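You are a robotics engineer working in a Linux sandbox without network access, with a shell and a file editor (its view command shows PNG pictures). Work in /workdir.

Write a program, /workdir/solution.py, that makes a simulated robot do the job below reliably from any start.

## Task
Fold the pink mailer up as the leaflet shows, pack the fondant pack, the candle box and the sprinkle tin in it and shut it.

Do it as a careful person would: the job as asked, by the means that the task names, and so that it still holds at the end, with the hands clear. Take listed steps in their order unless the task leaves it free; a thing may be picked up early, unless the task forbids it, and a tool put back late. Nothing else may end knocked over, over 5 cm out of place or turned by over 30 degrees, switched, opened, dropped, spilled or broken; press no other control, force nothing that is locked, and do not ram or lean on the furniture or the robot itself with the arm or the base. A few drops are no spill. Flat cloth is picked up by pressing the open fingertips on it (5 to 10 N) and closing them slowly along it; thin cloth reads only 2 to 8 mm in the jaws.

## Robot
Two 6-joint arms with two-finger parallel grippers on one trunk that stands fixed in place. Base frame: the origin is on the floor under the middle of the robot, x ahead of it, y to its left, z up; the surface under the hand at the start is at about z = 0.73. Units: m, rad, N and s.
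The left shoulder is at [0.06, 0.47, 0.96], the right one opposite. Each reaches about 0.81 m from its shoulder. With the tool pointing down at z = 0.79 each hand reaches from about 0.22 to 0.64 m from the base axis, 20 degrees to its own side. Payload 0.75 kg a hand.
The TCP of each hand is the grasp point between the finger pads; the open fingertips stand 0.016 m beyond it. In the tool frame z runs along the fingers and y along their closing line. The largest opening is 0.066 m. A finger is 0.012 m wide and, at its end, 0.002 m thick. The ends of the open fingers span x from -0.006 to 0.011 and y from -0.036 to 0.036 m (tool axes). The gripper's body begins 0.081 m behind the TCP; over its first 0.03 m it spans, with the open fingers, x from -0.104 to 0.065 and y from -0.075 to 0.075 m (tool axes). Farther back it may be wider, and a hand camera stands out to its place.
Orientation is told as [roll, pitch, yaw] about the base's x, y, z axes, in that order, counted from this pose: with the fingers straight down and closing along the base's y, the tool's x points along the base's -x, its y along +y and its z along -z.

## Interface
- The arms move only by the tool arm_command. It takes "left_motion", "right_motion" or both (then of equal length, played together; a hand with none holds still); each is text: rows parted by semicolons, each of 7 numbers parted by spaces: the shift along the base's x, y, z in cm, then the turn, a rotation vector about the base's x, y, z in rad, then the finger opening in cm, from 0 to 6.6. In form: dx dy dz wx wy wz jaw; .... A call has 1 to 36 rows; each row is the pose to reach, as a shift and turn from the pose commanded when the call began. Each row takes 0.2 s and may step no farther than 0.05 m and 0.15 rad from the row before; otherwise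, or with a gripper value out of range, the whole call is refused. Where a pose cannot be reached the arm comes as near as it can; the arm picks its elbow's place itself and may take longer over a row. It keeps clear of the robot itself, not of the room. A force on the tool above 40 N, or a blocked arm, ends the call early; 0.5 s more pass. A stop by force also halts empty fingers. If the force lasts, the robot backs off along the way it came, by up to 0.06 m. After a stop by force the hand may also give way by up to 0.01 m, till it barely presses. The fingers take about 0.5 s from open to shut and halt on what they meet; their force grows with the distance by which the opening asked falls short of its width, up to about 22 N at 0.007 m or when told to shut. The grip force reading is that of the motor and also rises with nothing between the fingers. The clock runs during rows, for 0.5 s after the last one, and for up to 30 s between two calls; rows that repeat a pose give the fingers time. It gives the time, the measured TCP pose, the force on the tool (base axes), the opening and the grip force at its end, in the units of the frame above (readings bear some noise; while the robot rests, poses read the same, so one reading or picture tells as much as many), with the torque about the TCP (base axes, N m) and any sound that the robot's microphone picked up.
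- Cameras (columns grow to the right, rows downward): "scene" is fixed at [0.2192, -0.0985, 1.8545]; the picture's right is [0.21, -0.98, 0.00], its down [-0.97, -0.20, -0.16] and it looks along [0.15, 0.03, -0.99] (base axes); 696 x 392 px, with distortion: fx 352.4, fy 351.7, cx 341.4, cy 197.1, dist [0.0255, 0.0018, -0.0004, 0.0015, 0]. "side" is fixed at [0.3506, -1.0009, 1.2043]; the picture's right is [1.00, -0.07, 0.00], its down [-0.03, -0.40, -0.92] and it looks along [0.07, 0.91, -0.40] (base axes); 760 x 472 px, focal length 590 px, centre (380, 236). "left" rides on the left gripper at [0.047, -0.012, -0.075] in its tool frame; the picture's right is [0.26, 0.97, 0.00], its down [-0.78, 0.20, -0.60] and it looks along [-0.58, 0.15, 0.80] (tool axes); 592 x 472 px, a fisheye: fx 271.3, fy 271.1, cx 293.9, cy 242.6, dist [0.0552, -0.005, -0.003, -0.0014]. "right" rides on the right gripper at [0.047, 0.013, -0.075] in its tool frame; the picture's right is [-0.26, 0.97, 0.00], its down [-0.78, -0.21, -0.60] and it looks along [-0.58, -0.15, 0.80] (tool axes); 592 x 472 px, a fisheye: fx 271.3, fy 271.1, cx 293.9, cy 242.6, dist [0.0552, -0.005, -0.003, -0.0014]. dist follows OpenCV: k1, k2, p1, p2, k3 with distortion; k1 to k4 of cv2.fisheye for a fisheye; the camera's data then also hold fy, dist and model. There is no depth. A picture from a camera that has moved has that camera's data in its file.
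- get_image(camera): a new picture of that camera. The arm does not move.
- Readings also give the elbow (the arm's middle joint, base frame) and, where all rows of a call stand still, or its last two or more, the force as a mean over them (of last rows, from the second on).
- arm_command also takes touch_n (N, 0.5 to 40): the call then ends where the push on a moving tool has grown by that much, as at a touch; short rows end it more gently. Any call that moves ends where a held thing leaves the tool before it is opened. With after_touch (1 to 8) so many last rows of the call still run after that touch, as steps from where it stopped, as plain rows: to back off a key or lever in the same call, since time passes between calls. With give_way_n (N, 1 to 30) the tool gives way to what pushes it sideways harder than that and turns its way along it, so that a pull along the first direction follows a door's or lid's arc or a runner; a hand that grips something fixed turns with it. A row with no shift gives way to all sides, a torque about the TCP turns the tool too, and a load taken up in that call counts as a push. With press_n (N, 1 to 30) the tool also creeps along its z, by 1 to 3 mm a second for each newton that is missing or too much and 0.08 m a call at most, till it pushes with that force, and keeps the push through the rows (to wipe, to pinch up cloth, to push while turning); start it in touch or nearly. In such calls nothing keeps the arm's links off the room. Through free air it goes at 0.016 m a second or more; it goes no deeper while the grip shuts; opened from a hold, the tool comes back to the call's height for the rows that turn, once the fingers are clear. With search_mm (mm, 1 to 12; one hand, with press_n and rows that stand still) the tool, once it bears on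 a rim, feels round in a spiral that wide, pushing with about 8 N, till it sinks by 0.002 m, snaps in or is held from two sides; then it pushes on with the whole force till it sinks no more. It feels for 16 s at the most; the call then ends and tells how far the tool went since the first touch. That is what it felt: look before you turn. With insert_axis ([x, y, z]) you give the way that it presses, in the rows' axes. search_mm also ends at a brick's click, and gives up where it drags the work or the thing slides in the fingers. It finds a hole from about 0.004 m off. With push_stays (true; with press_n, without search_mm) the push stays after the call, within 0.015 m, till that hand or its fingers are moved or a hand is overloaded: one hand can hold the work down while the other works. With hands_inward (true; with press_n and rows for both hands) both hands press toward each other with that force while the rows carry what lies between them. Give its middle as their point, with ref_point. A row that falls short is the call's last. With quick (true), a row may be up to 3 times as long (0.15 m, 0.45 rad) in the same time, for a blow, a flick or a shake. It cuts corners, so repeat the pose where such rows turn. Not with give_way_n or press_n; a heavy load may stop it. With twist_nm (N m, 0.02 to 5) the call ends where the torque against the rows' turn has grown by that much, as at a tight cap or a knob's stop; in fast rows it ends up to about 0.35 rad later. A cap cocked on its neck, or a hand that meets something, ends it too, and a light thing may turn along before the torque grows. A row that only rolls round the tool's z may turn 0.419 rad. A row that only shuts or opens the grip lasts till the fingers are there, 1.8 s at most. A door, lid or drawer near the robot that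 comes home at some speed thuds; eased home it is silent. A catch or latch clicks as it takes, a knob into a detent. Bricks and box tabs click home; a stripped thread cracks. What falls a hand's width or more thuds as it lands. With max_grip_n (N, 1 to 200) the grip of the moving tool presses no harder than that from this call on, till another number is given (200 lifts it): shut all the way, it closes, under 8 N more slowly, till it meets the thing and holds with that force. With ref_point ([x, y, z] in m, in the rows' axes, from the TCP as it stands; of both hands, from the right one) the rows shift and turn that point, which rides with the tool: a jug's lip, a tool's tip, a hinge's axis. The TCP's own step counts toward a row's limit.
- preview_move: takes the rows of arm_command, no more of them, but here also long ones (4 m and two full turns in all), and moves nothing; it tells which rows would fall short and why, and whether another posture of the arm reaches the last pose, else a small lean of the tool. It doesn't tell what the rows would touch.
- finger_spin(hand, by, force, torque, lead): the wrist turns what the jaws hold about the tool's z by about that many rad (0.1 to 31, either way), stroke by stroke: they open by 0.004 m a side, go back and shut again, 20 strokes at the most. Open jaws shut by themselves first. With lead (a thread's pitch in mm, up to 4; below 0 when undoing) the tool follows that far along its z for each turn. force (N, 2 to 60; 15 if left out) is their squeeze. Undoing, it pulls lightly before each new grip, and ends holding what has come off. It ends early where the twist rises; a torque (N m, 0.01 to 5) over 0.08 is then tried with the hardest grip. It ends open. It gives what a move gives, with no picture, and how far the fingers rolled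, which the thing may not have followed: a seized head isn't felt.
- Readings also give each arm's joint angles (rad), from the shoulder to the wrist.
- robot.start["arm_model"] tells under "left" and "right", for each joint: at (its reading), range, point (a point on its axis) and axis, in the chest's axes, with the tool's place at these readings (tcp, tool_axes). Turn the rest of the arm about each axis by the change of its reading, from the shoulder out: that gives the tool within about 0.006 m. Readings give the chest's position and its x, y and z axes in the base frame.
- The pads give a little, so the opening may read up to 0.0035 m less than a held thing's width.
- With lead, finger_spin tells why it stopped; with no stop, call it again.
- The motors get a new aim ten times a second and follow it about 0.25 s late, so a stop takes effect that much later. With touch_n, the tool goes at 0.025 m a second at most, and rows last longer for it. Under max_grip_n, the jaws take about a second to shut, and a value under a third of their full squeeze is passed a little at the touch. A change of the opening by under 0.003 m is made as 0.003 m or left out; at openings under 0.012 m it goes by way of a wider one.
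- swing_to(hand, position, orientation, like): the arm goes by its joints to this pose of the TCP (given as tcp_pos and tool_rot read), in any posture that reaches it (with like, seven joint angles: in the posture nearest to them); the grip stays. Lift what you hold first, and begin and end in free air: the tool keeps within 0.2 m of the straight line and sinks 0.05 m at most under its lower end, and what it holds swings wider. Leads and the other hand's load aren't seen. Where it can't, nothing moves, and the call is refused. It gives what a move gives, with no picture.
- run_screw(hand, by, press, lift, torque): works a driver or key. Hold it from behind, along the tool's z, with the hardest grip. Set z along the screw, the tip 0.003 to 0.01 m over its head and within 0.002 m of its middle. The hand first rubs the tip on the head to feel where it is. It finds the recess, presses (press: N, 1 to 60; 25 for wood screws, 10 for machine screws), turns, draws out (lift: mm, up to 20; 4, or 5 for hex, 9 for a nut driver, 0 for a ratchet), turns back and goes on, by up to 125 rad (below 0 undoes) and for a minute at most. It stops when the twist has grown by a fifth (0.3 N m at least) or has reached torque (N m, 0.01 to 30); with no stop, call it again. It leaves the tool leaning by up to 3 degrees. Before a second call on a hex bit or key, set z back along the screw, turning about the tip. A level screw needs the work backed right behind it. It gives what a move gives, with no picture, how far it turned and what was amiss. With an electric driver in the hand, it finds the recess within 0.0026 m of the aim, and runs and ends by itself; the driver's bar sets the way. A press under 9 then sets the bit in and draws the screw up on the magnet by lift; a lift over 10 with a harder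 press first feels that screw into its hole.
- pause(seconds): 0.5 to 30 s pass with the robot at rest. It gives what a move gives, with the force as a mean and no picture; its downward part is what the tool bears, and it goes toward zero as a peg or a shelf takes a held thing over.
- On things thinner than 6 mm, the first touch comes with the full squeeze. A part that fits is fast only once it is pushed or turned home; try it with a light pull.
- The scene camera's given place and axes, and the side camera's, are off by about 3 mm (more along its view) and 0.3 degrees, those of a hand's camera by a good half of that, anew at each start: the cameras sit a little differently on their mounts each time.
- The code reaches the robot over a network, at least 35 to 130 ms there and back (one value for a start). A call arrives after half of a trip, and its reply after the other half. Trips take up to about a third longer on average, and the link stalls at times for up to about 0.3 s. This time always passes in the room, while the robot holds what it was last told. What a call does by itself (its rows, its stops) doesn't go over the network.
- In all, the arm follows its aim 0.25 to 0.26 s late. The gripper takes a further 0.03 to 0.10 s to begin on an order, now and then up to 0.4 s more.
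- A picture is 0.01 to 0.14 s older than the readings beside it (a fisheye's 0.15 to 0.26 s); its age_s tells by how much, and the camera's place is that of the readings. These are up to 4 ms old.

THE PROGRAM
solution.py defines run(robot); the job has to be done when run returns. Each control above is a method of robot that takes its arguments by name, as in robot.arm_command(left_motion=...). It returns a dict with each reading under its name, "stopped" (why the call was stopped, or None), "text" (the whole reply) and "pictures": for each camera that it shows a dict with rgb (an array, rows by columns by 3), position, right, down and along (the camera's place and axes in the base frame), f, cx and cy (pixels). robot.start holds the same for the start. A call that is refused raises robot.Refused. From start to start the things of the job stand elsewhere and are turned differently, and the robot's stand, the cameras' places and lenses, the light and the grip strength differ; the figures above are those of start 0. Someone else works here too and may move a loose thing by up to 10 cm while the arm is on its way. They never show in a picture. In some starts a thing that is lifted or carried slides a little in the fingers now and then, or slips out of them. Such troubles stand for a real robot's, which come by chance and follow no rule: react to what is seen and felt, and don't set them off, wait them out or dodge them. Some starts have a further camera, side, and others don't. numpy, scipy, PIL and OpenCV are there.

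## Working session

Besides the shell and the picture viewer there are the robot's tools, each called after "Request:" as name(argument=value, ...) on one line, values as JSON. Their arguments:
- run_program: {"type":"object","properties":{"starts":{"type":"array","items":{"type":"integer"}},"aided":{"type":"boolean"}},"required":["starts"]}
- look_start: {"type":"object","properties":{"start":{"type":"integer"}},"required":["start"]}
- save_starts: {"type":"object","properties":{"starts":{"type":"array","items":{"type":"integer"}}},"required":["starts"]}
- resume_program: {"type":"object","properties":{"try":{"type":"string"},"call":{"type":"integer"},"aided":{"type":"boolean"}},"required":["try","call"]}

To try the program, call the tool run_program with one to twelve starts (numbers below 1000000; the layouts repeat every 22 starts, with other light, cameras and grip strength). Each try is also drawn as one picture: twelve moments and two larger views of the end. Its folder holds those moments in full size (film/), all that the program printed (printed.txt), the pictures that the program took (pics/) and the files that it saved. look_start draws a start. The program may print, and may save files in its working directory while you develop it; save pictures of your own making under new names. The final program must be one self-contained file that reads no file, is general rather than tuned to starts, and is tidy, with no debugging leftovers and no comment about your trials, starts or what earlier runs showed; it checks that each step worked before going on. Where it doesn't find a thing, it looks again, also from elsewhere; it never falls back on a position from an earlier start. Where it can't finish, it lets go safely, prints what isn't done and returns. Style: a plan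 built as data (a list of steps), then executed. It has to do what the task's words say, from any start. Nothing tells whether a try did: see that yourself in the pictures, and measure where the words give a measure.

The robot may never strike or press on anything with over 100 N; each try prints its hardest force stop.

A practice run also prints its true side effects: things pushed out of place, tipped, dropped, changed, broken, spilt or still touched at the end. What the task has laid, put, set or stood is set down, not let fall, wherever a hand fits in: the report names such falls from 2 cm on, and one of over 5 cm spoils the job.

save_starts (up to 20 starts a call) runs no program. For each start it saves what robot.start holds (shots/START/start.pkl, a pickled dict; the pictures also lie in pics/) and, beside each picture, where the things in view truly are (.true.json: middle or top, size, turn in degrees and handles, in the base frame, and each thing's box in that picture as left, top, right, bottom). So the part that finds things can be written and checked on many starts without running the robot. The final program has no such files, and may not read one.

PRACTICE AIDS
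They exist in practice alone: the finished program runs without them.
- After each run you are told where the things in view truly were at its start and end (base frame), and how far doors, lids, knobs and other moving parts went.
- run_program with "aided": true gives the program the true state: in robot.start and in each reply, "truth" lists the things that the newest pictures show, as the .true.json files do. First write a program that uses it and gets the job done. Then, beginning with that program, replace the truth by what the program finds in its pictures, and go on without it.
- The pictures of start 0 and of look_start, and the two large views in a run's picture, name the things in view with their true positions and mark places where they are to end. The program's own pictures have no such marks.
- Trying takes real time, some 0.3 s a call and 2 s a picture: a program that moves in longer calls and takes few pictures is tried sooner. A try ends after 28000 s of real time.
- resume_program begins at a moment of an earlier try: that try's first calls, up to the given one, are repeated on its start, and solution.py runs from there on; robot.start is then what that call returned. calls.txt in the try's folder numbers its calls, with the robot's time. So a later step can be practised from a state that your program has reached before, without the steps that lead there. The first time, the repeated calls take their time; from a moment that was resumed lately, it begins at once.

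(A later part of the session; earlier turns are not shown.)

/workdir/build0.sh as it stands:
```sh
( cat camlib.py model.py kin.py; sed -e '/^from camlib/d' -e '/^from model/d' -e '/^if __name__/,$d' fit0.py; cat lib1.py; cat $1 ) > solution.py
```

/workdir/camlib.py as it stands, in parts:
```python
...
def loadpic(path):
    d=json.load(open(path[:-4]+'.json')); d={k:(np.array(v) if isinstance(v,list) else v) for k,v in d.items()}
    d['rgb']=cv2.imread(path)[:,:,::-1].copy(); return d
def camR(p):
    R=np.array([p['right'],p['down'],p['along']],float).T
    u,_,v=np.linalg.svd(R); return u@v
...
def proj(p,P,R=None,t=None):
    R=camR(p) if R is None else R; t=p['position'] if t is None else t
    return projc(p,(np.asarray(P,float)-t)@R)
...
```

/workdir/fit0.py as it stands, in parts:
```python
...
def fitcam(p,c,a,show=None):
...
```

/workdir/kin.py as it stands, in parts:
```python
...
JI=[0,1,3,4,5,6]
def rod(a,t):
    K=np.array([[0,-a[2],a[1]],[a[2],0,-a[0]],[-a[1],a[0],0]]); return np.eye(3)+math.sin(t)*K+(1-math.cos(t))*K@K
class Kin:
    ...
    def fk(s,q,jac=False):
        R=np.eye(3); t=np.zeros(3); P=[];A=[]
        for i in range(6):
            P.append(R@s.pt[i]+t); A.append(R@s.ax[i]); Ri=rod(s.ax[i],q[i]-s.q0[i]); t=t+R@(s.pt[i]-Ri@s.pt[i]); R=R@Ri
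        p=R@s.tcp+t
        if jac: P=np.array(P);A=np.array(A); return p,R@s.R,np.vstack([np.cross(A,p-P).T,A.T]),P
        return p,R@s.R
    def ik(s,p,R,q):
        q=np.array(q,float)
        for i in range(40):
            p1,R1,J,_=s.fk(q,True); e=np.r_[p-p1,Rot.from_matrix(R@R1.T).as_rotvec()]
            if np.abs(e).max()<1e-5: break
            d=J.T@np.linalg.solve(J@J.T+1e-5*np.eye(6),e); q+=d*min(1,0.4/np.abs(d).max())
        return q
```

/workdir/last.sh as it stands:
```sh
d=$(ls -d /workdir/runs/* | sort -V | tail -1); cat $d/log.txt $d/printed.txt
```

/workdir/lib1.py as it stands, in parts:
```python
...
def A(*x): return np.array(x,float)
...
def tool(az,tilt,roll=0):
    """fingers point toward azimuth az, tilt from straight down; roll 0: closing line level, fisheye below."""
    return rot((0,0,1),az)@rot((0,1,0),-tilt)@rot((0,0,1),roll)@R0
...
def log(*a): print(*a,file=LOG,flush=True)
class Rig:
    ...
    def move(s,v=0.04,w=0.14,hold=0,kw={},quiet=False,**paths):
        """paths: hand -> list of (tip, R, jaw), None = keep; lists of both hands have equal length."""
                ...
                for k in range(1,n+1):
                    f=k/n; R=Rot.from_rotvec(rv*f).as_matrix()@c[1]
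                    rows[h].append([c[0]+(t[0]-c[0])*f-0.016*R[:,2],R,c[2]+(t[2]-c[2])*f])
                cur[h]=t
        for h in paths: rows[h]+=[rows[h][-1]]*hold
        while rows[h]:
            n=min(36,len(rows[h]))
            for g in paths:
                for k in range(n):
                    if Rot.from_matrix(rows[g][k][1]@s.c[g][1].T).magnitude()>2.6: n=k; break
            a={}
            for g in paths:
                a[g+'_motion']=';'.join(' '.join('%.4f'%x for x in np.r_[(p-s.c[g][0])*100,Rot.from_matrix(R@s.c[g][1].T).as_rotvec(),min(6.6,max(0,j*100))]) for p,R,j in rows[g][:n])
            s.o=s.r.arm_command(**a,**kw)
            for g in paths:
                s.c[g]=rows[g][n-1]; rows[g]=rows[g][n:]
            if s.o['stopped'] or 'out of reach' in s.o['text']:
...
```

```bash
cd /workdir; sh last.sh | cut -c1-150; cat > an1.py <<'E'
import pickle,glob,sys
from kin import *; from fit0 import *
np.set_printoptions(precision=1,suppress=True,linewidth=200)
am,c0,a,data=pickle.load(open(sorted(glob.glob('runs/*/data.pkl'))[-1],'rb'))
R0=np.diag([-1.,1,-1])
for h in ('right','left'):
    K=Kin(am[h]); prev=None; rows=[]
    for i,(hh,p,R,q,pm,rm,F,pic) in enumerate(data):
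        if hh!=h: continue
        q=q[JI]; qc=K.ik(p,R,q); pf,Rf=K.fk(q)
        if prev is not None and i%36<15: print(h[0],'dq',(qc-prev)*1000,'lag',(qc-q)*1000,'fk err',(pf-pm)*1000)
        prev=qc
        if pic:
            x,Rc,t,n,r=fitcam(pic,c0,np.radians(a))
            if n>120:
                dR=Rc@camR(pic).T; d=t+dR@(pm-pic['position'])-pm
                rows.append((q,K.fk(q,True)[2],np.r_[d,x[3:]],n,qc-q))
    for q,J,e,n,lag in rows: print(n,'d',e[:3]*1000,np.degrees(e[3:]),'as joints mrad',np.linalg.solve(J,e)*1000,'q5 %.2f'%q[4])
E
python3 an1.py
```

```text
   M [0.278, -0.087, 0.731] -104.0 0 {}
  2.2 l tip [0.3324 0.3021 0.9505] err [2. 2. 1.] F [8.3, -4.4, 0.7] gap 0.0659 
  2.2 r tip [ 0.3277 -0.3501  0.958 ] err [-2. -0.  8.] F [7.4, 4.1, 2.3] gap 0.0659 
STOP None
STOP None
 54.3 r tip [ 0.3284 -0.3936  0.9493] err [-2.  6. -1.] F [-3.4, -0.2, -3.1] gap 0.0659 
111.0 l tip [0.3301 0.3492 0.9503] err [ 0. -1.  0.] F [1.6, -3.0, -3.1] gap 0.0659 
r dq [  37.2  184.  -398.1   -5.6  491.8  138.9] lag [ 13.7   6.6  -1.5 -18.4 -26.6  12.8] fk err [-0.2  0.4  0.6]
r dq [ -23.5   13.8   23.8  132.1  -77.8 -170.6] lag [  4.2   6.4   9.2 -12.3 -32.5   1.1] fk err [-0.1  0.6  0.4]
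r dq [  36.8  -46.5   83.8   17.5 -118.5  -17. ] lag [ 11.  -14.1   8.  -11.8 -34.    3.2] fk err [-0.1  0.4  0.2]
r dq [ -0.8  34.4 -51.7   9.9  52.4  -9.2] lag [ 10.2   4.3  -1.7 -15.9 -30.6   5.9] fk err [-0.3  0.2 -0.1]
r dq [-11.9  10.2  -0.9  38.7   6.4 -25.8] lag [  3.3   5.5  -2.6 -19.2 -30.2  10.1] fk err [-0.6 -0.  -0.2]
r dq [  15.3 -209.9  315.9 -349.1 -210.5 1075.3] lag [  6.5   7.6  -6.7 -12.3  -4.7  13.5] fk err [0.2 0.2 0.3]
r dq [  -70.1  -102.3   410.7  1086.1  -269.7 -1104.9] lag [  3.4  11.2  -4.    8.8 -14.4 -12.5] fk err [-0.2 -0.2 -0.4]
r dq [ 134.3   36.    41.1  495.   -94.9 -461.3] lag [  9.7  30.2  -2.9  30.8  -2.3 -35.8] fk err [0.6 0.1 0.3]
r dq [-26.8 -21.1  51.2  67.9  45.5 -98.4] lag [  0.9  16.2  -4.7  23.7  -0.8 -28.2] fk err [0.4 0.1 0.4]
r dq [  34.7   -6.7   21.3  208.6  -30.5 -162. ] lag [ 10.6  17.5  -2.4  56.3   1.7 -61.1] fk err [0.1 0.3 0.3]
r dq [ -1.4   9.2  10.   90.8  17.2 -98.3] lag [  7.2  26.7  -4.4  42.    9.9 -45.4] fk err [0.3 0.5 0.5]
r dq [  29.9  -73.6 -137.7 -997.1 -191.9 1227.8] lag [ 1.   0.   0.9 -2.1 -2.   0.4] fk err [0.2 0.2 0.3]
r dq [  6.7   0.2  -1.3 -73.2  -5.4  73.5] lag [ -1.2  -0.7   1.6  17.7   1.7 -17. ] fk err [0.2 0.4 0.1]
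r dq [ -66.8  157.3 -149.2  340.8   80.  -423.4] lag [-12.1   4.5   5.3  93.5   8.7 -99.4] fk err [ 0.5 -0.   0.4]
126 d [ 0.8 -5.6  4.2] [-0.6  3.3 -2.6] as joints mrad [-19.6  -2.1  -7.3  17.7  44.2  44.3] q5 0.97
173 d [ 1.3 -4.8  3.6] [-0.3  3.8 -2.3] as joints mrad [-20.8   0.4 -10.7  15.6  49.3  45.8] q5 0.79
181 d [ 1.3 -5.   3.8] [-0.3  3.7 -2.2] as joints mrad [-20.5  -1.4  -5.8  17.8  44.   43.4] q5 0.84
262 d [ 1.1 -1.2  4.4] [ 1.6  3.5 -2.2] as joints mrad [-26.4  -6.5  -5.8 -42.5  46.6  94.5] q5 0.34
250 d [ 3.9 -0.2  5.6] [ 2.   2.9 -2.8] as joints mrad [-26.8 -10.5  -3.4 -70.6  29.  125.1] q5 0.28
265 d [ 5.1 -0.9  5.6] [ 2.4  2.5 -2.9] as joints mrad [-30.7 -11.    1.  -69.7  29.8 120.4] q5 0.26
254 d [ 0.7 -3.2  1.9] [ 1.8  3.6 -2.4] as joints mrad [-28.7  -9.8   2.3   5.1  47.9  48.3] q5 0.07
201 d [ 0.5 -4.   1.6] [ 1.2  3.6 -2.5] as joints mrad [-22.1  -7.7   0.4  10.   42.8  49. ] q5 0.18
192 d [ 0.5 -4.7  1.5] [ 1.2  3.6 -2.4] as joints mrad [-24.   -8.1   3.   29.   43.3  27. ] q5 0.20
187 d [-0.3 -6.1  0.7] [ 0.3  3.  -3. ] as joints mrad [-15.1  -6.3  -0.3  22.3  34.5  38.9] q5 0.53
173 d [-0.3 -5.2  1.2] [ 0.3  3.4 -2.8] as joints mrad [-16.   -4.1  -4.1  22.6  39.3  40.3] q5 0.58
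171 d [-0.8 -5.4  0.9] [ 0.4  3.3 -2.7] as joints mrad [-14.5  -6.3   1.3  23.1  32.9  39.5] q5 0.56
222 d [ 4.2 -9.1  1.3] [ 1.   0.5 -4.2] as joints mrad [-14.5  -6.1   0.3  18.5  25.3  40. ] q5 0.60
217 d [ 4.4 -9.8  2.1] [ 1.2 -0.3 -4. ] as joints mrad [-13.9  -8.    5.7   9.5  24.   47.9] q5 0.79
216 d [  4.6 -10.    2.1] [ 1.2 -0.2 -4.1] as joints mrad [-14.8  -8.6   6.3   8.7  23.   48.5] q5 0.76
136 d [ 5.  -7.3  3.3] [ 0.8  0.6 -4.7] as joints mrad [ -8.3  -4.6 -12.3  53.4  39.9  13.4] q5 0.54
172 d [ 5.7 -9.4  3.3] [ 1.4 -0.1 -4.1] as joints mrad [-16.5  -9.7   1.6  19.7  23.8  36.6] q5 0.72
177 d [ 5.5 -8.4  3.4] [ 1.1  0.2 -4.3] as joints mrad [-15.9  -8.3  -4.7  32.6  27.5  24.5] q5 0.67
l dq [-37.8  -8.3   1.5  58.6 122.5  -8.6] lag [  0.7   0.4 -21.2   0.8  19.2   5.5] fk err [ 0.1 -0.3  0.2]
l dq [  68.4  294.7 -522.1  110.8  314.2 -181.6] lag [  3.1  12.1 -44.3   1.5  26.4  -3.1] fk err [ 0.4  0.  -0.3]
l dq [  18.8   76.1 -131.8  -26.    69.9   42.3] lag [  7.9  10.2 -38.1  -3.5  19.3   4.2] fk err [-0.2  0.   0.5]
l dq [ -0.    6.7 -10.4   9.3  -8.7 -12.1] lag [  7.9  10.  -39.5   3.8  21.6  -4.9] fk err [-0.4 -0.  -0.4]
l dq [  9.3  25.6 -51.3  -9.7  32.6   6.9] lag [ 12.2  16.5 -46.9  -9.9  28.2   6. ] fk err [ 0.5 -0.1  0.6]
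l dq [-131.  -119.1  116.   612.1 -226.1 -766.4] lag [  5.3 -17.5 -16.8 -16.8   4.   10.5] fk err [ 0.5  0.3 -0.1]
l dq [-145.6  -99.7  291.5  377.6 -251.8 -435.9] lag [ 12.7 -37.2   5.6 -22.2 -11.8  21.6] fk err [-0.1  0.1 -1. ]
l dq [   7.2   42.5 -126.2  -80.2  118.9  -39.7] lag [ 11.9  -1.8 -22.6 -25.4   7.1  16.9] fk err [-0.1  0.2 -0.7]
l dq [  22.3  -59.   141.3   18.1 -112.7  -27.7] lag [ 13.2 -33.7   5.7 -24.3 -11.6  20.2] fk err [0.6 0.2 0.5]
l dq [ 17.8 -23.3  38.4 -14.6 -23.   21.1] lag [ 13.  -31.   -1.9 -31.9  -2.6  34.3] fk err [ 0.3  0.4 -0.4]
l dq [  8.1  23.5 -56.1 -28.4  28.7  27.4] lag [ 14.1  -7.5 -18.  -31.4  -5.9  30.7] fk err [ 0.2  0.3 -0.6]
l dq [-264.8 -318.1  595.3  489.4 -213.7 -375. ] lag [  2.3 -23.6   5.3 -23.  -11.6  18.7] fk err [-0.1 -0.6  0.4]
l dq [ -85.9   54.3 -183.7  -19.8  226.7   47. ] lag [  4.4   2.7 -19.4 -28.8  -4.9  30.8] fk err [0.3 0.  0.4]
l dq [ -50.7  -59.7   98.3  134.4 -111.8 -185.1] lag [  2.7 -24.   -2.1 -16.4  -6.7  11.7] fk err [ 0.1  0.1 -0.2]
165 d [0.6 1.6 2.5] [0.7 0.1 0.8] as joints mrad [  0.8   0.1 -12.3   7.9  27.8  -5.2] q5 0.73
158 d [1.6 1.9 1.6] [ 0.6 -0.   0.7] as joints mrad [ -1.7   4.7 -14.9  -0.4  22.4  -0.3] q5 1.12
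159 d [1.8 1.9 1.8] [ 0.5 -0.   0.8] as joints mrad [ -2.    5.2 -16.7  -0.5  23.3  -0.4] q5 1.13
159 d [ 0.   1.2 -0.4] [ 0.3  0.3 -0.1] as joints mrad [-1.9  0.8 -2.2 -0.6  9.3  0.7] q5 0.70
187 d [ 0.   0.2 -0. ] [0.4 0.3 0.2] as joints mrad [ 0.2  2.9 -8.6 -8.3 12.4 12.9] q5 0.70
193 d [ 0.4  0.7 -0.1] [0.4 0.3 0.1] as joints mrad [-1.2  2.6 -7.5 -5.2 12.7  7.5] q5 0.70
267 d [-2.5 -0.1  0.7] [ 0.2  0.3 -0.1] as joints mrad [ 3.4 -3.8  2.  -6.7  4.8 11. ] q5 0.71
260 d [-2.9 -0.4  1.2] [ 0.3  0.4 -0.1] as joints mrad [  4.4  -5.1   0.6 -14.    6.8  19.8] q5 0.65
266 d [-2.9 -0.2  1.2] [ 0.3  0.4 -0.1] as joints mrad [  4.1  -5.3   0.8 -13.8   7.4  18.5] q5 0.69
183 d [-0.5  1.4 -0.6] [0.5 0.2 0.2] as joints mrad [ 0.4 -0.2 -1.  -6.4  9.9 10. ] q5 0.59
181 d [ 0.3  2.  -0.1] [0.5 0.3 0.2] as joints mrad [-2.1 -1.7 -0.3  0.5 11.9  1.7] q5 0.53
183 d [-0.3  1.2 -0.8] [0.5 0.2 0.3] as joints mrad [  0.8   0.6  -2.1 -10.5  10.5  14.2] q5 0.46
214 d [-0.7  2.   1.6] [0.7 0.2 0.4] as joints mrad [ 0.8 -1.3 -4.9 -5.5 18.3  9.2] q5 1.02
231 d [0.3 1.6 0.5] [0.6 0.2 0.4] as joints mrad [-0.6  1.3 -5.9 -4.6 14.9  6.9] q5 0.89
226 d [-0.2  1.4  1.7] [0.7 0.3 0.4] as joints mrad [  0.7   1.4 -11.1  -4.8  23.4   7.8] q5 0.92
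194 d [1.8 2.  1.1] [ 0.5 -0.2  0.9] as joints mrad [ -0.1   3.4 -10.1  -1.8  20.7   1.4] q5 0.83
211 d [3.5 2.6 1.7] [ 0.1 -0.1  0.8] as joints mrad [-4.  -2.9 -0.7  4.9 10.9 -3. ] q5 0.56
188 d [3.  1.3 0.9] [ 0.4 -0.4  1. ] as joints mrad [ -0.3   5.4 -13.    3.6  22.   -3.7] q5 0.62
```

```bash
cd /workdir
cat > e.py <<'E'
def run(robot):
    g=Rig(robot); data=[]
    K={h:Kin(robot.start['arm_model'][h]) for h in ('left','right')}
    for pose in ([(0.35,0.25,0.9,-30,10),(0.35,-0.25,0.9,30,10)],[(0.45,0.05,0.85,-50,30),(0.33,-0.35,0.82,30,0)],[(0.36,-0.1,0.82,-60,45),(0.55,-0.4,0.85,10,0)]):
        for h,(x,y,z,az,t) in list(zip(('left','right'),pose))[::-1]:
            R=tool(az,t); g.o=robot.swing_to(hand=h,position=[x,y,z],orientation=list(Rot.from_matrix(R@R0).as_euler('xyz'))); g.c[h]=[A(x,y,z),R,0.066]
        q0={h:K[h].ik(g.c[h][0],g.c[h][1],np.array(g.o[h+'_joint angles'])[JI]) for h in K}
        for s in (0.04,0.0,0.005,0.01,0.02,0.04,0.035,0.03,0.02,0,0):
            paths={}
            for h in K:
                q=q0[h]+s*A(1,-1,1,1,1,1); p,R=K[h].fk(q); paths[h]=[(p+0.016*R[:,2],R)]
            g.move(quiet=True,**paths)
            log('%.3f'%s,*[((q0[h]+s*A(1,-1,1,1,1,1)-np.array(g.o[h+'_joint angles'])[JI])*1000).round(0) for h in K])
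E
sh build0.sh e.py
```

```text
(no output)
```

Request:
run_program(starts=[2])

```text
start 2: the program ran to its end; ended at 34 s after 39 calls; force stops 0; side effects: none; picture: runs/012_start2/film.png
truly, at the start (base frame, m): pink mailer middle [0.278, -0.087, 0.731], turned -104.0 degrees; fondant pack middle [0.436, 0.239, 0.746], turned -142.0 degrees; pink mailer inside top [0.282, -0.088, 0.733], turned -104.0 degrees; candle box middle [0.498, 0.173, 0.746], turned -133.0 degrees; sprinkle tin middle [0.375, 0.305, 0.746], turned -137.0 degrees; goods board middle [0.436, 0.239, 0.734], turned -137.0 degrees; pink mailer left back ear middle [0.399, 0.003, 0.731], turned to 0.0 degrees (shut 90.0, open 0.0); pink mailer back wall middle [0.371, -0.111, 0.731], turned to -0.0 degrees (shut 90.0, open 0.0); pink mailer left outer wall middle [0.311, 0.039, 0.731], turned to -0.0 degrees (shut 90.0, open 0.0); pink mailer left wall top middle [0.321, 0.078, 0.731], turned to 0.0 degrees (shut 90.0, open 0.0); pink mailer left lid wing middle [0.489, -0.028, 0.731], turned to 0.0 degrees (shut 90.0, open 0.0); pink mailer lid middle [0.462, -0.134, 0.731], turned to -0.0 degrees (shut 90.0, open 0.0); pink mailer left inner wall middle [0.33, 0.116, 0.731], turned to 0.0 degrees (shut 90.0, open 0.0); pink mailer left front ear middle [0.216, 0.049, 0.731], turned to -0.0 degrees (shut 90.0, open 0.0); pink mailer front wall middle [0.186, -0.063, 0.731], turned to 0.0 degrees (shut 90.0, open 0.0); pink mailer right back ear middle [0.341, -0.223, 0.731], turned to 0.0 degrees (shut 90.0, open 0.0)
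truly, at the end (base frame, m): pink mailer middle [0.278, -0.087, 0.731], turned -104.0 degrees; fondant pack middle [0.436, 0.239, 0.746], turned -142.0 degrees; pink mailer inside top [0.282, -0.088, 0.733], turned -104.0 degrees; candle box middle [0.498, 0.173, 0.746], turned -133.0 degrees; sprinkle tin middle [0.375, 0.305, 0.746], turned -137.0 degrees; pink mailer back wall middle [0.371, -0.111, 0.731], turned to -0.0 degrees (shut 90.0, open 0.0); pink mailer left back ear middle [0.399, 0.003, 0.731], turned to 0.0 degrees (shut 90.0, open 0.0); pink mailer lid middle [0.462, -0.134, 0.731], turned to -0.0 degrees (shut 90.0, open 0.0); pink mailer right back ear middle [0.341, -0.223, 0.731], turned to 0.0 degrees (shut 90.0, open 0.0); pink mailer left outer wall middle [0.311, 0.039, 0.731], turned to -0.0 degrees (shut 90.0, open 0.0); pink mailer left lid wing middle [0.489, -0.028, 0.731], turned to 0.0 degrees (shut 90.0, open 0.0); pink mailer right outer wall middle [0.246, -0.213, 0.731], turned to -0.0 degrees (shut 90.0, open 0.0); pink mailer right lid wing middle [0.435, -0.24, 0.731], turned to 0.0 degrees (shut 90.0, open 0.0); pink mailer front wall middle [0.186, -0.063, 0.731], turned to 0.0 degrees (shut 90.0, open 0.0); pink mailer left wall top middle [0.321, 0.078, 0.731], turned to 0.0 degrees (shut 90.0, open 0.0); pink mailer right wall top middle [0.236, -0.251, 0.731], turned to 0.0 degrees (shut 90.0, open 0.0)
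truly, parts that move: pink mailer left back ear turns from 90 (shut) to 0 (open) degrees: 0 at the start, 0 to 0 on the way, 0 at the end; pink mailer back wall turns from 90 (shut) to 0 (open) degrees: -0 at the start, -0 to -0 on the way, -0 at the end; pink mailer left outer wall turns from 90 (shut) to 0 (open) degrees: -0 at the start, -0 to -0 on the way, -0 at the end; pink mailer left wall top turns from 90 (shut) to 0 (open) degrees: 0 at the start, 0 to 0 on the way, 0 at the end; pink mailer left lid wing turns from 90 (shut) to 0 (open) degrees: 0 at the start, 0 to 0 on the way, 0 at the end; pink mailer lid turns from 90 (shut) to 0 (open) degrees: -0 at the start, -0 to -0 on the way, -0 at the end; pink mailer left inner wall turns from 90 (shut) to 0 (open) degrees: 0 at the start, 0 to 0 on the way, 0 at the end; pink mailer left front ear turns from 90 (shut) to 0 (open) degrees: -0 at the start, -0 to -0 on the way, -0 at the end
```

```bash
cd /workdir; sh last.sh | cut -c1-150
```

```text
0.040 [  6. -17.  -3.   3.   0.  10.] [  2. -21.  -1.   3.   4.   7.]
0.000 [ -5.   5. -22.  -1.  -5.  -7.] [ -8.  -5. -11.  -1.  -7. -11.]
0.005 [  0.  -2. -15.   3.   0.   1.] [ -3. -10.  -4.   6.  -0.  -6.]
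0.010 [  4.  -7. -10.   6.   3.  -2.] [  2. -15.  -1.   2.  -4.  -1.]
0.020 [  5. -17.  -2.   5.  -1.   4.] [  3. -22.   0.   5.  -2.  -3.]
0.040 [  6. -21.  -1.   6.   2.   5.] [  2. -19.  -1.   6.   4.   0.]
0.035 [  1. -16.  -6.  -0.  -5.  -2.] [ -3. -14.  -8.  -2.  -5.  -3.]
0.030 [ -3. -11. -11.  -5.  -6.  -5.] [ -3.  -9. -11.  -2.  -8.  -3.]
0.020 [ -2.  -6. -14.  -9.  -4.   2.] [ -7.  -4. -14.  -0.  -6.  -6.]
0.000 [ -6.  -9. -13.  -1.  -2.  -7.] [ -5.  -4. -16.  -4.  -3.  -5.]
0.000 [ -6. -11. -11.  -1.  -2.  -7.] [ -5.  -5. -16.  -2.  -3.  -5.]
0.040 [  2. -32.  -3.   6.  -1.   2.] [  8. -24.   8.   2.  -1.  16.]
0.000 [  4.  -6. -20. -10. -12.   2.] [ -8.  -3. -10.  -3.  -6.  -5.]
0.005 [  7. -13. -12.   2.  -0.   3.] [ -3. -10.  -3.   2.  -5.   2.]
0.010 [  7. -18.  -7.   2.  -3.   5.] [  2. -15.  -3.   3.   2.   2.]
0.020 [  8. -28.  -4.  -5.  -4.  10.] [  9. -21.  -2.  -1.   5.  10.]
0.040 [  6. -32.  -3.   3.   2.   2.] [  4. -22.  -3.   7.   7.  -0.]
0.035 [  1. -27. -10.  -1.  -3.  -1.] [ -1. -15.  -8.   2.  -3.  -6.]
0.030 [ -3. -22. -15.  -2.   1.  -3.] [ -6. -10. -11.  -0.  -4.  -8.]
0.020 [ -1. -11. -21.  -7.  -2.  -1.] [ -2.  -4. -14.  -8.  -4.   3.]
0.000 [ -1.  -3. -25.  -8.  -1.   2.] [ -6.  -5. -13.  -2.  -3.  -7.]
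0.000 [ -1.  -5. -24.  -8.  -1.   2.] [ -6.  -6. -13.  -0.   1.  -5.]
0.040 [  4. -42.  -2.   3.   3.   7.] [  2. -28.  -8.   7.   6.   9.]
0.000 [ -1.  -9. -21.  -6.  -2.   2.] [ -1.  -3. -25.  -2.   1.  -3.]
0.005 [  6. -16. -14.  -6.  -1.  11.] [  4. -10. -17.   3.  -1.   2.]
0.010 [  4. -21.  -7.  18.   1. -12.] [  4. -15. -12.   7.   8.   5.]
0.020 [  2. -31.  -2.  19.  -1. -16.] [  7. -25. -10.  -1.   9.   6.]
0.040 [  6. -40.   2. -20.  -2.  21.] [  6. -31.  -8.   3.   6.   7.]
0.035 [ -1. -35.  -5.  -8.  -7.   7.] [  1. -26. -13.  -2.  -1.   2.]
0.030 [ -4. -30. -10.   5.  -7.  -5.] [ -4. -21. -16.  -0.  -2.  -3.]
0.020 [ -5. -20. -18.   0.  -8.  -6.] [ -4.  -9. -17.  -3.  -3.  -8.]
0.000 [ -3. -11. -12. -18. -16.  14.] [  1.  -7. -17.  -5.  -4.  -2.]
0.000 [ -1. -14.  -7.  -4. -13.   6.] [  1.  -7. -15.  -5.  -4.  -2.]
```

```bash
cd /workdir
python3 - <<'E'
from camlib import *
ims=[]
for s in (7,8):
    p=loadpic(f'shots/{s}/pics/000_side.png'); im=cv2.resize((255*(p['rgb']/255.)**0.6).astype(np.uint8),None,fx=1.5,fy=1.5)
    for x,z,c in ((0.18,0.833,(255,0,0)),(0.18,0.793,(0,255,0))):
        for y in np.arange(-0.65,0.66,0.05):
            q=proj(p,[x,y,z]); cv2.circle(im,tuple(int(k) for k in q*1.5),2,c,-1)
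    ims.append(im[100:,:650])
cv2.imwrite('v/a.png',np.hstack(ims)[:,:,::-1])
E
```

```text
(no output)
```

View /workdir/v/a.png

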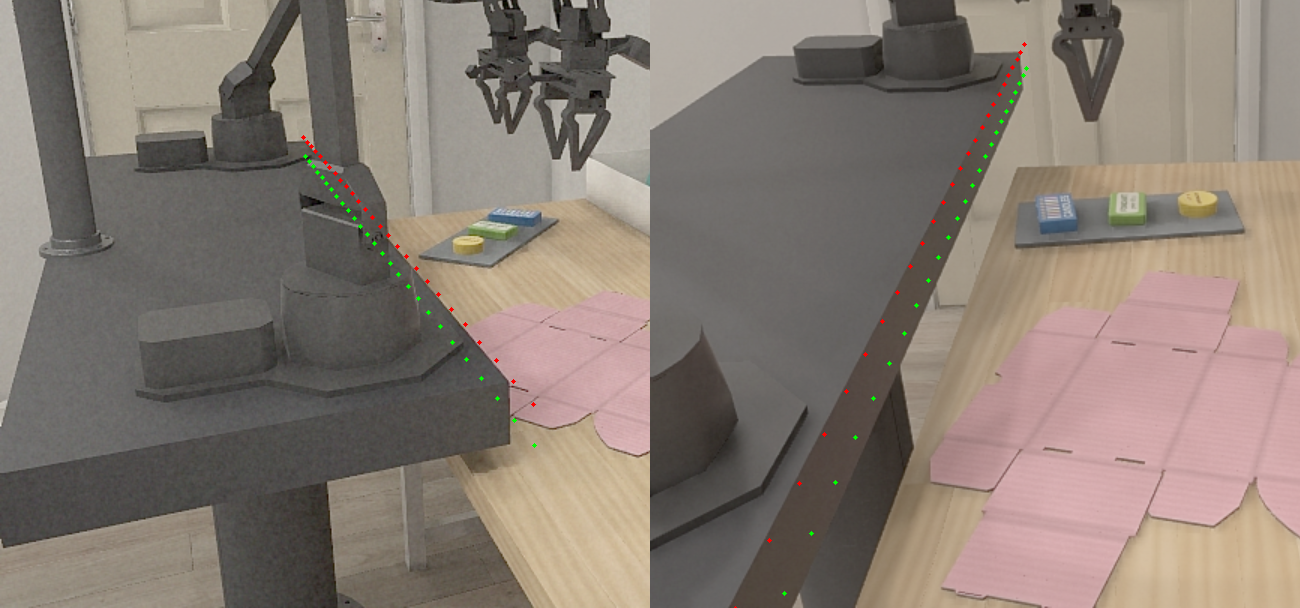

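```bash
cd /workdir
cat > lib2.py <<'E'
import numpy as np, cv2, math, json, os, pickle
from scipy.spatial.transform import Rotation as Rot
np.set_printoptions(precision=4,suppress=True,linewidth=200)
R0=np.diag([-1.,1,-1]); D=math.pi/180; TAB=0.730; TIP=0.016
def A(*x): return np.array(x,float)
def unit(v): v=np.asarray(v,float); return v/np.linalg.norm(v)
def rpy2R(r): return Rot.from_euler('xyz',r).as_matrix()@R0
def rot(ax,deg): return rod(unit(ax),deg*D)
def rotvec(R): return Rot.from_matrix(R).as_rotvec()
def tool(az,tilt,roll=0): return rot((0,0,1),az)@rot((0,1,0),-tilt)@rot((0,0,1),roll)@R0
LOG=open('log.txt','w')
def log(*a): print(*a,file=LOG,flush=True)
class Arm:
    def __init__(s,name,start):
        s.n=name; s.K=Kin(start['arm_model'][name]); s.off=np.zeros(6); s.C=np.diag([.015,.015,.015,.04,.04,.04])**2; s.qcal=None
        s.read(start); s.jaw=s.gap; s.sync()
    def read(s,o):
        s.q=np.array(o[s.n+'_joint angles'])[JI]; s.p=np.array(o[s.n+'_tcp_pos']); s.R=rpy2R(o[s.n+'_tool_rot']); s.gap=o[s.n+'_finger_gap']; s.F=np.array(o[s.n+'_ft_force'])
        s.q=s.K.ik(s.p,s.R,s.q,damp=1e-3,n=2)
    def sync(s):
        s.cp,s.cR=s.p.copy(),s.R.copy(); s.qd=s.q.copy(); s.side=np.zeros(6); s.bias=np.zeros(6); s.goal=s.true()
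    def true(s):
        p,R=s.K.fk(s.q+s.off); return p+TIP*R[:,2],R
    def lag(s,q):
        r=np.linalg.norm((s.K.fk(q,True)[3][4]-s.K.pt[1])[:2])
        return A(.0045,.003+.02*r,.007,.003,.003,.003),A(0,-.033*r,-.009,0,0,0)
    def row(s,tip,R,jaw):
        q=s.K.ik(tip-TIP*R[:,2],R,s.qd+s.off)-s.off
        s.side=np.clip(s.side+(q-s.qd)/0.0015,-1,1); s.qd=q; s.goal=(tip,R)
        play,sag=s.lag(q); return (*s.K.fk(q+play*s.side+sag+s.bias),jaw)
class Rig:
    def __init__(s,robot):
        s.r=robot; s.o=robot.start; s.T={}; s.arm={h:Arm(h,robot.start) for h in ('left','right')}; s.note(robot.start); s.free={'left':True,'right':True}
    def note(s,o):
        for t in o.get('truth',[]): s.T[t['name'].replace('pink mailer ','')]=t
    def upd(s,o):
        s.o=o
        for a in s.arm.values(): a.read(o)
    def swing(s,h,tip,R):
        a=s.arm[h]; p=tip-TIP*R[:,2]; s.upd(s.r.swing_to(hand=h,position=list(p),orientation=list(Rot.from_matrix(R@R0).as_euler('xyz')))); a.sync(); a.cp,a.cR=p,R
    def move(s,v=0.04,w=0.13,hold=0,kw={},quiet=False,free=False,**paths):
        """paths: hand -> list of (tip, R, jaw), None = keep; lists of both hands have equal length."""
        rows={h:[] for h in paths}; cur={h:[*s.arm[h].goal,s.arm[h].jaw] for h in paths}
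        for i in range(len(next(iter(paths.values())))):
            n=1; seg={}
            for h in paths:
                t=list(paths[h][i])+[None]*2; t=[cur[h][k] if t[k] is None else t[k] for k in range(3)]; t[0]=np.array(t[0],float)
                rv=rotvec(t[1]@cur[h][1].T); seg[h]=(t,rv)
                n=max(n,math.ceil(np.linalg.norm(t[0]-cur[h][0])/v-1e-6),math.ceil(np.linalg.norm(rv)/w-1e-6))
            for h in paths:
                t,rv=seg[h]; c=cur[h]
                for k in range(1,n+1):
                    f=k/n; rows[h].append(s.arm[h].row(c[0]+(t[0]-c[0])*f,Rot.from_rotvec(rv*f).as_matrix()@c[1],c[2]+(t[2]-c[2])*f))
                cur[h]=t
        out={h:[] for h in paths}; last={h:(s.arm[h].cp,s.arm[h].cR) for h in paths}
        for i in range(len(rows[h])):
            n=max(math.ceil(max(np.linalg.norm(rows[g][i][0]-last[g][0])/0.049,np.linalg.norm(rotvec(rows[g][i][1]@last[g][1].T))/0.148,1e-6)) for g in paths)
            for g in paths:
                p,R,j=rows[g][i]; rv=rotvec(R@last[g][1].T)
                out[g]+=[(last[g][0]+(p-last[g][0])*k/n,Rot.from_rotvec(rv*k/n).as_matrix()@last[g][1],j) for k in range(1,n+1)]; last[g]=(p,R)
        rows={g:out[g]+[out[g][-1]]*hold for g in paths}
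        while rows[h]:
            n=min(36,len(rows[h]))
            for g in paths:
                for k in range(n):
                    if np.linalg.norm(rotvec(rows[g][k][1]@s.arm[g].cR.T))>2.6: n=k; break
            a={g+'_motion':';'.join(' '.join('%.4f'%x for x in np.r_[(p-s.arm[g].cp)*100,rotvec(R@s.arm[g].cR.T),min(6.6,max(0,j*100))]) for p,R,j in rows[g][:n]) for g in paths}
            s.upd(s.r.arm_command(**a,**kw))
            for g in paths:
                a=s.arm[g]; a.cp,a.cR,a.jaw=rows[g][n-1]; rows[g]=rows[g][n:]
            if s.o['stopped'] or 'out of reach' in s.o['text']:
                log('STOP',s.o['stopped'],[l for l in s.o['text'].split('\n') if 'out of reach' in l])
                for g in paths: s.arm[g].sync()
                break
        for g in paths:
            a=s.arm[g]; e=a.qd-a.q
            if free: a.bias+=np.clip(e,-0.02,0.02)*A(1,1,1,0,1,0)*0.8*np.abs(a.side)
            if not quiet: log('%5.1f'%s.o['time_s'],g[0],'uvw',s.uvw(a.true()[0]),'err',(s.Rm.T@(a.true()[0]-a.goal[0])*1000).round(1),'F',a.F,'gap',a.gap,*[l for l in s.o['text'].split('\n') if 'ound' in l])
        return s.o
    def uvw(s,p): return (s.Rm.T@(p-s.c0)*1000).round(1)
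    def pic(s,*cams):
        seen={}
        for c in cams:
            o=s.r.get_image(camera=c); s.note(o)
            for t in o.get('truth',[]): seen[t['name'].replace('pink mailer ','')]=t
        m=s.T.get('pink mailer')
        if m: log('   M',m['centre'],m['yaw'],m['tilt'],{''.join(w[0] for w in k.split()) if k!='lid' else k:round(t['now']) for k,t in sorted(seen.items()) if abs(t.get('now',0))>0.6})
        return o['pictures'][cams[-1]]
    def frame(s):
        m=s.T['pink mailer']; s.c0=A(m['centre'][0],m['centre'][1],TAB); s.a=m['yaw']+90; s.Rm=rot((0,0,1),s.a)
    def P(s,u,v,w): return s.c0+s.Rm@A(u,v,w)
    def cal(s,h):
        a=s.arm[h]; p=s.r.get_image(camera=h); s.note(p); p=p['pictures'][h]; s.frame()
        pt,Rt=a.K.fk(a.q+a.off); dR=Rt@a.R.T; p=dict(p); Rc=dR@camR(p); p['position']=pt+dR@(p['position']-a.p); p['right'],p['down'],p['along']=Rc.T
        x,R,t,n,r=fitcam(p,s.c0,s.a*D); e=np.r_[t+R@Rc.T@(pt-p['position'])-pt,x[3:]]
        J=a.K.fk(a.q+a.off,True)[2]; a.C=a.C+np.eye(6)*0.004**2
        G=a.C@J.T@np.linalg.inv(J@a.C@J.T+np.diag([3e-4]*3+[4e-3]*3)**2); a.off=a.off+G@e; a.C=a.C-G@J@a.C
        g=a.K.fk(a.qd+a.off); a.goal=(g[0]+TIP*g[1][:,2],g[1])
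        log('   cal',h,n,(e[:3]*1000).round(1),(e[3:]/D).round(1),'uvw',s.uvw(a.true()[0]))
E
python3 - <<'E'
s=open('kin.py').read()
s=s.replace("def ik(s,p,R,q):","def ik(s,p,R,q,damp=1e-5,n=40):").replace("range(40)","range(n)").replace("1e-5*np.eye(6)","damp*np.eye(6)")
open('kin.py','w').write(s)
E
sed 's/lib1.py/lib2.py/' build0.sh > build1.sh
cat > e.py <<'E'
def run(robot):
    g=Rig(robot); g.pic('side'); g.frame()
    g.swing('left',g.P(0,0.26,0.14),tool(g.a-90,0,90)); g.swing('right',g.P(0.02,-0.06,0.14),tool(0,0))
    g.move(right=[(g.P(0.02,-0.06,0.08),)],hold=2,free=True); g.cal('right')
    g.move(right=[(g.P(0.02,-0.06,0.02),None,0)],free=True); g.move(right=[(g.P(0.02,-0.06,-0.008),)],v=0.008)
    R=tool(g.a-90,25,90); y=R[:,1]*np.sign(R[2,1])*0.034; F=lambda *q:g.P(*q)+y
    g.move(left=[(F(0,0.26,0.06),R)],hold=2,free=True); g.cal('left')
    g.move(left=[(F(0,0.255,0.012),)],hold=2,free=True); g.cal('left'); log('y',g.Rm.T@y)
    g.move(left=[(F(0,0.252,0.0),)],v=0.004,hold=2); g.cal('left')
    g.move(left=[(F(0,0.238,0.0),)],v=0.003,hold=2); g.cal('left')
    for k,(v,w) in enumerate([(0.237,0.01),(0.234,0.02),(0.228,0.035),(0.218,0.05),(0.20,0.065),(0.18,0.075)]):
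        g.move(left=[(F(0,v,w),)],v=0.004,hold=2); g.pic('side','left')
    g.move(left=[(F(0,0.26,0.08),)],v=0.02,hold=2); g.pic('side','left')
    robot.pause(seconds=10); g.pic('side')
E
sh build1.sh e.py
```

```text
(no output)
```

Request:
run_program(starts=[2], aided=true)

```text
start 2: the program ran to its end; ended at 38 s after 38 calls; force stops 0; side effects: kit box is still touched; picture: runs/013_start2/film.png
truly, at the start (base frame, m): pink mailer middle [0.278, -0.087, 0.731], turned -104.0 degrees; fondant pack middle [0.436, 0.239, 0.746], turned -142.0 degrees; pink mailer inside top [0.282, -0.088, 0.733], turned -104.0 degrees; candle box middle [0.498, 0.173, 0.746], turned -133.0 degrees; sprinkle tin middle [0.375, 0.305, 0.746], turned -137.0 degrees; goods board middle [0.436, 0.239, 0.734], turned -137.0 degrees; pink mailer left back ear middle [0.399, 0.003, 0.731], turned to 0.0 degrees (shut 90.0, open 0.0); pink mailer back wall middle [0.371, -0.111, 0.731], turned to -0.0 degrees (shut 90.0, open 0.0); pink mailer left outer wall middle [0.311, 0.039, 0.731], turned to -0.0 degrees (shut 90.0, open 0.0); pink mailer left wall top middle [0.321, 0.078, 0.731], turned to 0.0 degrees (shut 90.0, open 0.0); pink mailer left lid wing middle [0.489, -0.028, 0.731], turned to 0.0 degrees (shut 90.0, open 0.0); pink mailer lid middle [0.462, -0.134, 0.731], turned to -0.0 degrees (shut 90.0, open 0.0); pink mailer left inner wall middle [0.33, 0.116, 0.731], turned to 0.0 degrees (shut 90.0, open 0.0); pink mailer left front ear middle [0.216, 0.049, 0.731], turned to -0.0 degrees (shut 90.0, open 0.0); pink mailer front wall middle [0.186, -0.063, 0.731], turned to 0.0 degrees (shut 90.0, open 0.0); pink mailer right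 back ear middle [0.341, -0.223, 0.731], turned to 0.0 degrees (shut 90.0, open 0.0)
truly, at the end (base frame, m): pink mailer middle [0.28, -0.084, 0.731], turned -104.0 degrees; fondant pack middle [0.436, 0.239, 0.746], turned -142.0 degrees; pink mailer inside top [0.284, -0.085, 0.733], turned -104.0 degrees; candle box middle [0.498, 0.173, 0.746], turned -133.0 degrees; sprinkle tin middle [0.375, 0.305, 0.746], turned -137.0 degrees; pink mailer right outer wall middle [0.248, -0.21, 0.732], turned to 0.0 degrees (shut 90.0, open 0.0); pink mailer right back ear middle [0.343, -0.22, 0.732], turned to 0.0 degrees (shut 90.0, open 0.0); pink mailer back wall middle [0.373, -0.108, 0.731], turned to 0.0 degrees (shut 90.0, open 0.0); pink mailer left inner wall middle [0.332, 0.119, 0.733], turned to 1.2 degrees (shut 90.0, open 0.0); pink mailer right wall top middle [0.238, -0.248, 0.732], turned to -0.0 degrees (shut 90.0, open 0.0); pink mailer left wall top middle [0.322, 0.081, 0.732], turned to 1.2 degrees (shut 90.0, open 0.0); pink mailer right front ear middle [0.16, -0.173, 0.732], turned to 0.0 degrees (shut 90.0, open 0.0); pink mailer front wall middle [0.188, -0.06, 0.732], turned to 0.0 degrees (shut 90.0, open 0.0); pink mailer right inner wall middle [0.228, -0.286, 0.732], turned to -0.0 degrees (shut 90.0, open 0.0); pink mailer left outer wall middle [0.312, 0.042, 0.732], turned to 0.1 degrees (shut 90.0, open 0.0); goods board middle [0.436, 0.239, 0.734], turned -137.0 degrees
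truly, parts that move: pink mailer left back ear turns from 90 (shut) to 0 (open) degrees: 0 at the start, 0 to 0 on the way, 0 at the end; pink mailer back wall turns from 90 (shut) to 0 (open) degrees: -0 at the start, -0 to -0 on the way, 0 at the end; pink mailer left outer wall turns from 90 (shut) to 0 (open) degrees: -0 at the start, -0 to 0.1 on the way, 0.1 at the end; pink mailer left wall top turns from 90 (shut) to 0 (open) degrees: 0 at the start, 0 to 1.2 on the way, 1.2 at the end; pink mailer left lid wing turns from 90 (shut) to 0 (open) degrees: 0 at the start, 0 to 0 on the way, 0 at the end; pink mailer lid turns from 90 (shut) to 0 (open) degrees: -0 at the start, -0 to -0 on the way, -0 at the end; pink mailer left inner wall turns from 90 (shut) to 0 (open) degrees: 0 at the start, 0 to 1.2 on the way, 1.2 at the end; pink mailer left front ear turns from 90 (shut) to 0 (open) degrees: -0 at the start, -0 to -0 on the way, 0 at the end
```

```bash
cd /workdir; sh last.sh | cut -c1-150; I=4:10 python3 mont.py left 3 0.7
```

```text
   M [0.278, -0.087, 0.731] -104.0 0 {}
  4.5 r uvw [ 18.5 -58.4  78.9] err [-1.5  1.6 -1.1] F [0.  2.1 3.9] gap 0.0659
   cal right 202 [ 1.5 -6.1  3.2] [-1.1  1.3 -3.9] uvw [ 20.9 -64.3  82.2]
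  5.6 r uvw [ 21.  -59.8  22.2] err [1.  0.2 2.2] F [-2.5 -5.5  2.7] gap 0.0
  6.9 r uvw [ 21.5 -57.6   5.2] err [ 1.5  2.4 13.2] F [ -6.5 -11.1  34.9] gap 0.0
  8.7 l uvw [ -0.8 228.7  72.3] err [-0.8 -0.5 -2.1] F [-0.2 -1.3  5. ] gap 0.0659
   cal left 252 [-2.9  0.4  1.6] [ 0.2  0.6 -0.1] uvw [ -5.4 225.9  73.8]
 10.1 l uvw [ -0.6 224.1  27. ] err [-0.6 -0.1  0.7] F [-6.1  3.7  5.4] gap 0.0659
   cal left 202 [-0.2  0.4 -0.5] [-0.   0.1 -0. ] uvw [ -1.  224.4  26.5]
y [-0.     -0.0308  0.0144]
 11.8 l uvw [  1.2 223.5  15.2] err [1.2 2.3 0.8] F [-9.1  9.   9.7] gap 0.0659
   cal left 177 [-0.1 -0.1  0.1] [-0.1 -0.  -0. ] uvw [  1.2 223.4  15.3]
 13.8 l uvw [  6.  217.7  15.2] err [ 6.  10.6  0.8] F [-4.6 11.9 11.2] gap 0.0659
   cal left 177 [-0.   0.1  0.1] [-0. -0. -0.] uvw [  6.  217.8  15.3]
 15.5 l uvw [  0.  207.   23.9] err [ 0.   0.8 -0.5] F [ 0.3  1.3 -5.9] gap 0.0659
   M [0.28, -0.085, 0.731] -104.0 0 {'liw': 1, 'lwt': 1}
 17.1 l uvw [  0.5 204.7  32.8] err [ 0.5  1.5 -1.6] F [-0.4  0.3 -6.1] gap 0.0659
   M [0.28, -0.085, 0.731] -104.0 0 {'liw': 1, 'lwt': 1}
 19.2 l uvw [  1.  199.1  47.1] err [ 1.   1.9 -2.2] F [-0.2 -0.1 -5.6] gap 0.0659
   M [0.28, -0.084, 0.731] -104.0 0 {'liw': 1, 'lwt': 1}
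 21.2 l uvw [  0.  188.   63.6] err [ 0.   0.8 -0.7] F [-1.2  1.5 -5.6] gap 0.0659
   M [0.28, -0.084, 0.731] -104.0 0 {'liw': 1, 'lwt': 1}
 23.5 l uvw [  0.5 170.8  76.8] err [ 0.5  1.6 -2.6] F [ 0.2  0.1 -6.1] gap 0.0659
   M [0.28, -0.084, 0.731] -104.0 0 {'liw': 1, 'lwt': 1}
 25.7 l uvw [  0.1 150.8  87.7] err [ 0.1  1.6 -1.6] F [-4.1  6.2  1.5] gap 0.0659
   M [0.28, -0.084, 0.731] -104.0 0 {'liw': 1, 'lwt': 1}
 27.8 l uvw [  1.  231.5  93.9] err [ 1.   2.3 -0.4] F [ 7.5 -6.2 -4.5] gap 0.0659
   M [0.28, -0.084, 0.731] -104.0 0 {'liw': 1, 'lwt': 1}
   M [0.28, -0.084, 0.731] -104.0 0 {'liw': 1, 'lwt': 1}
/workdir/runs/013_start2 (660, 1242, 3)
```

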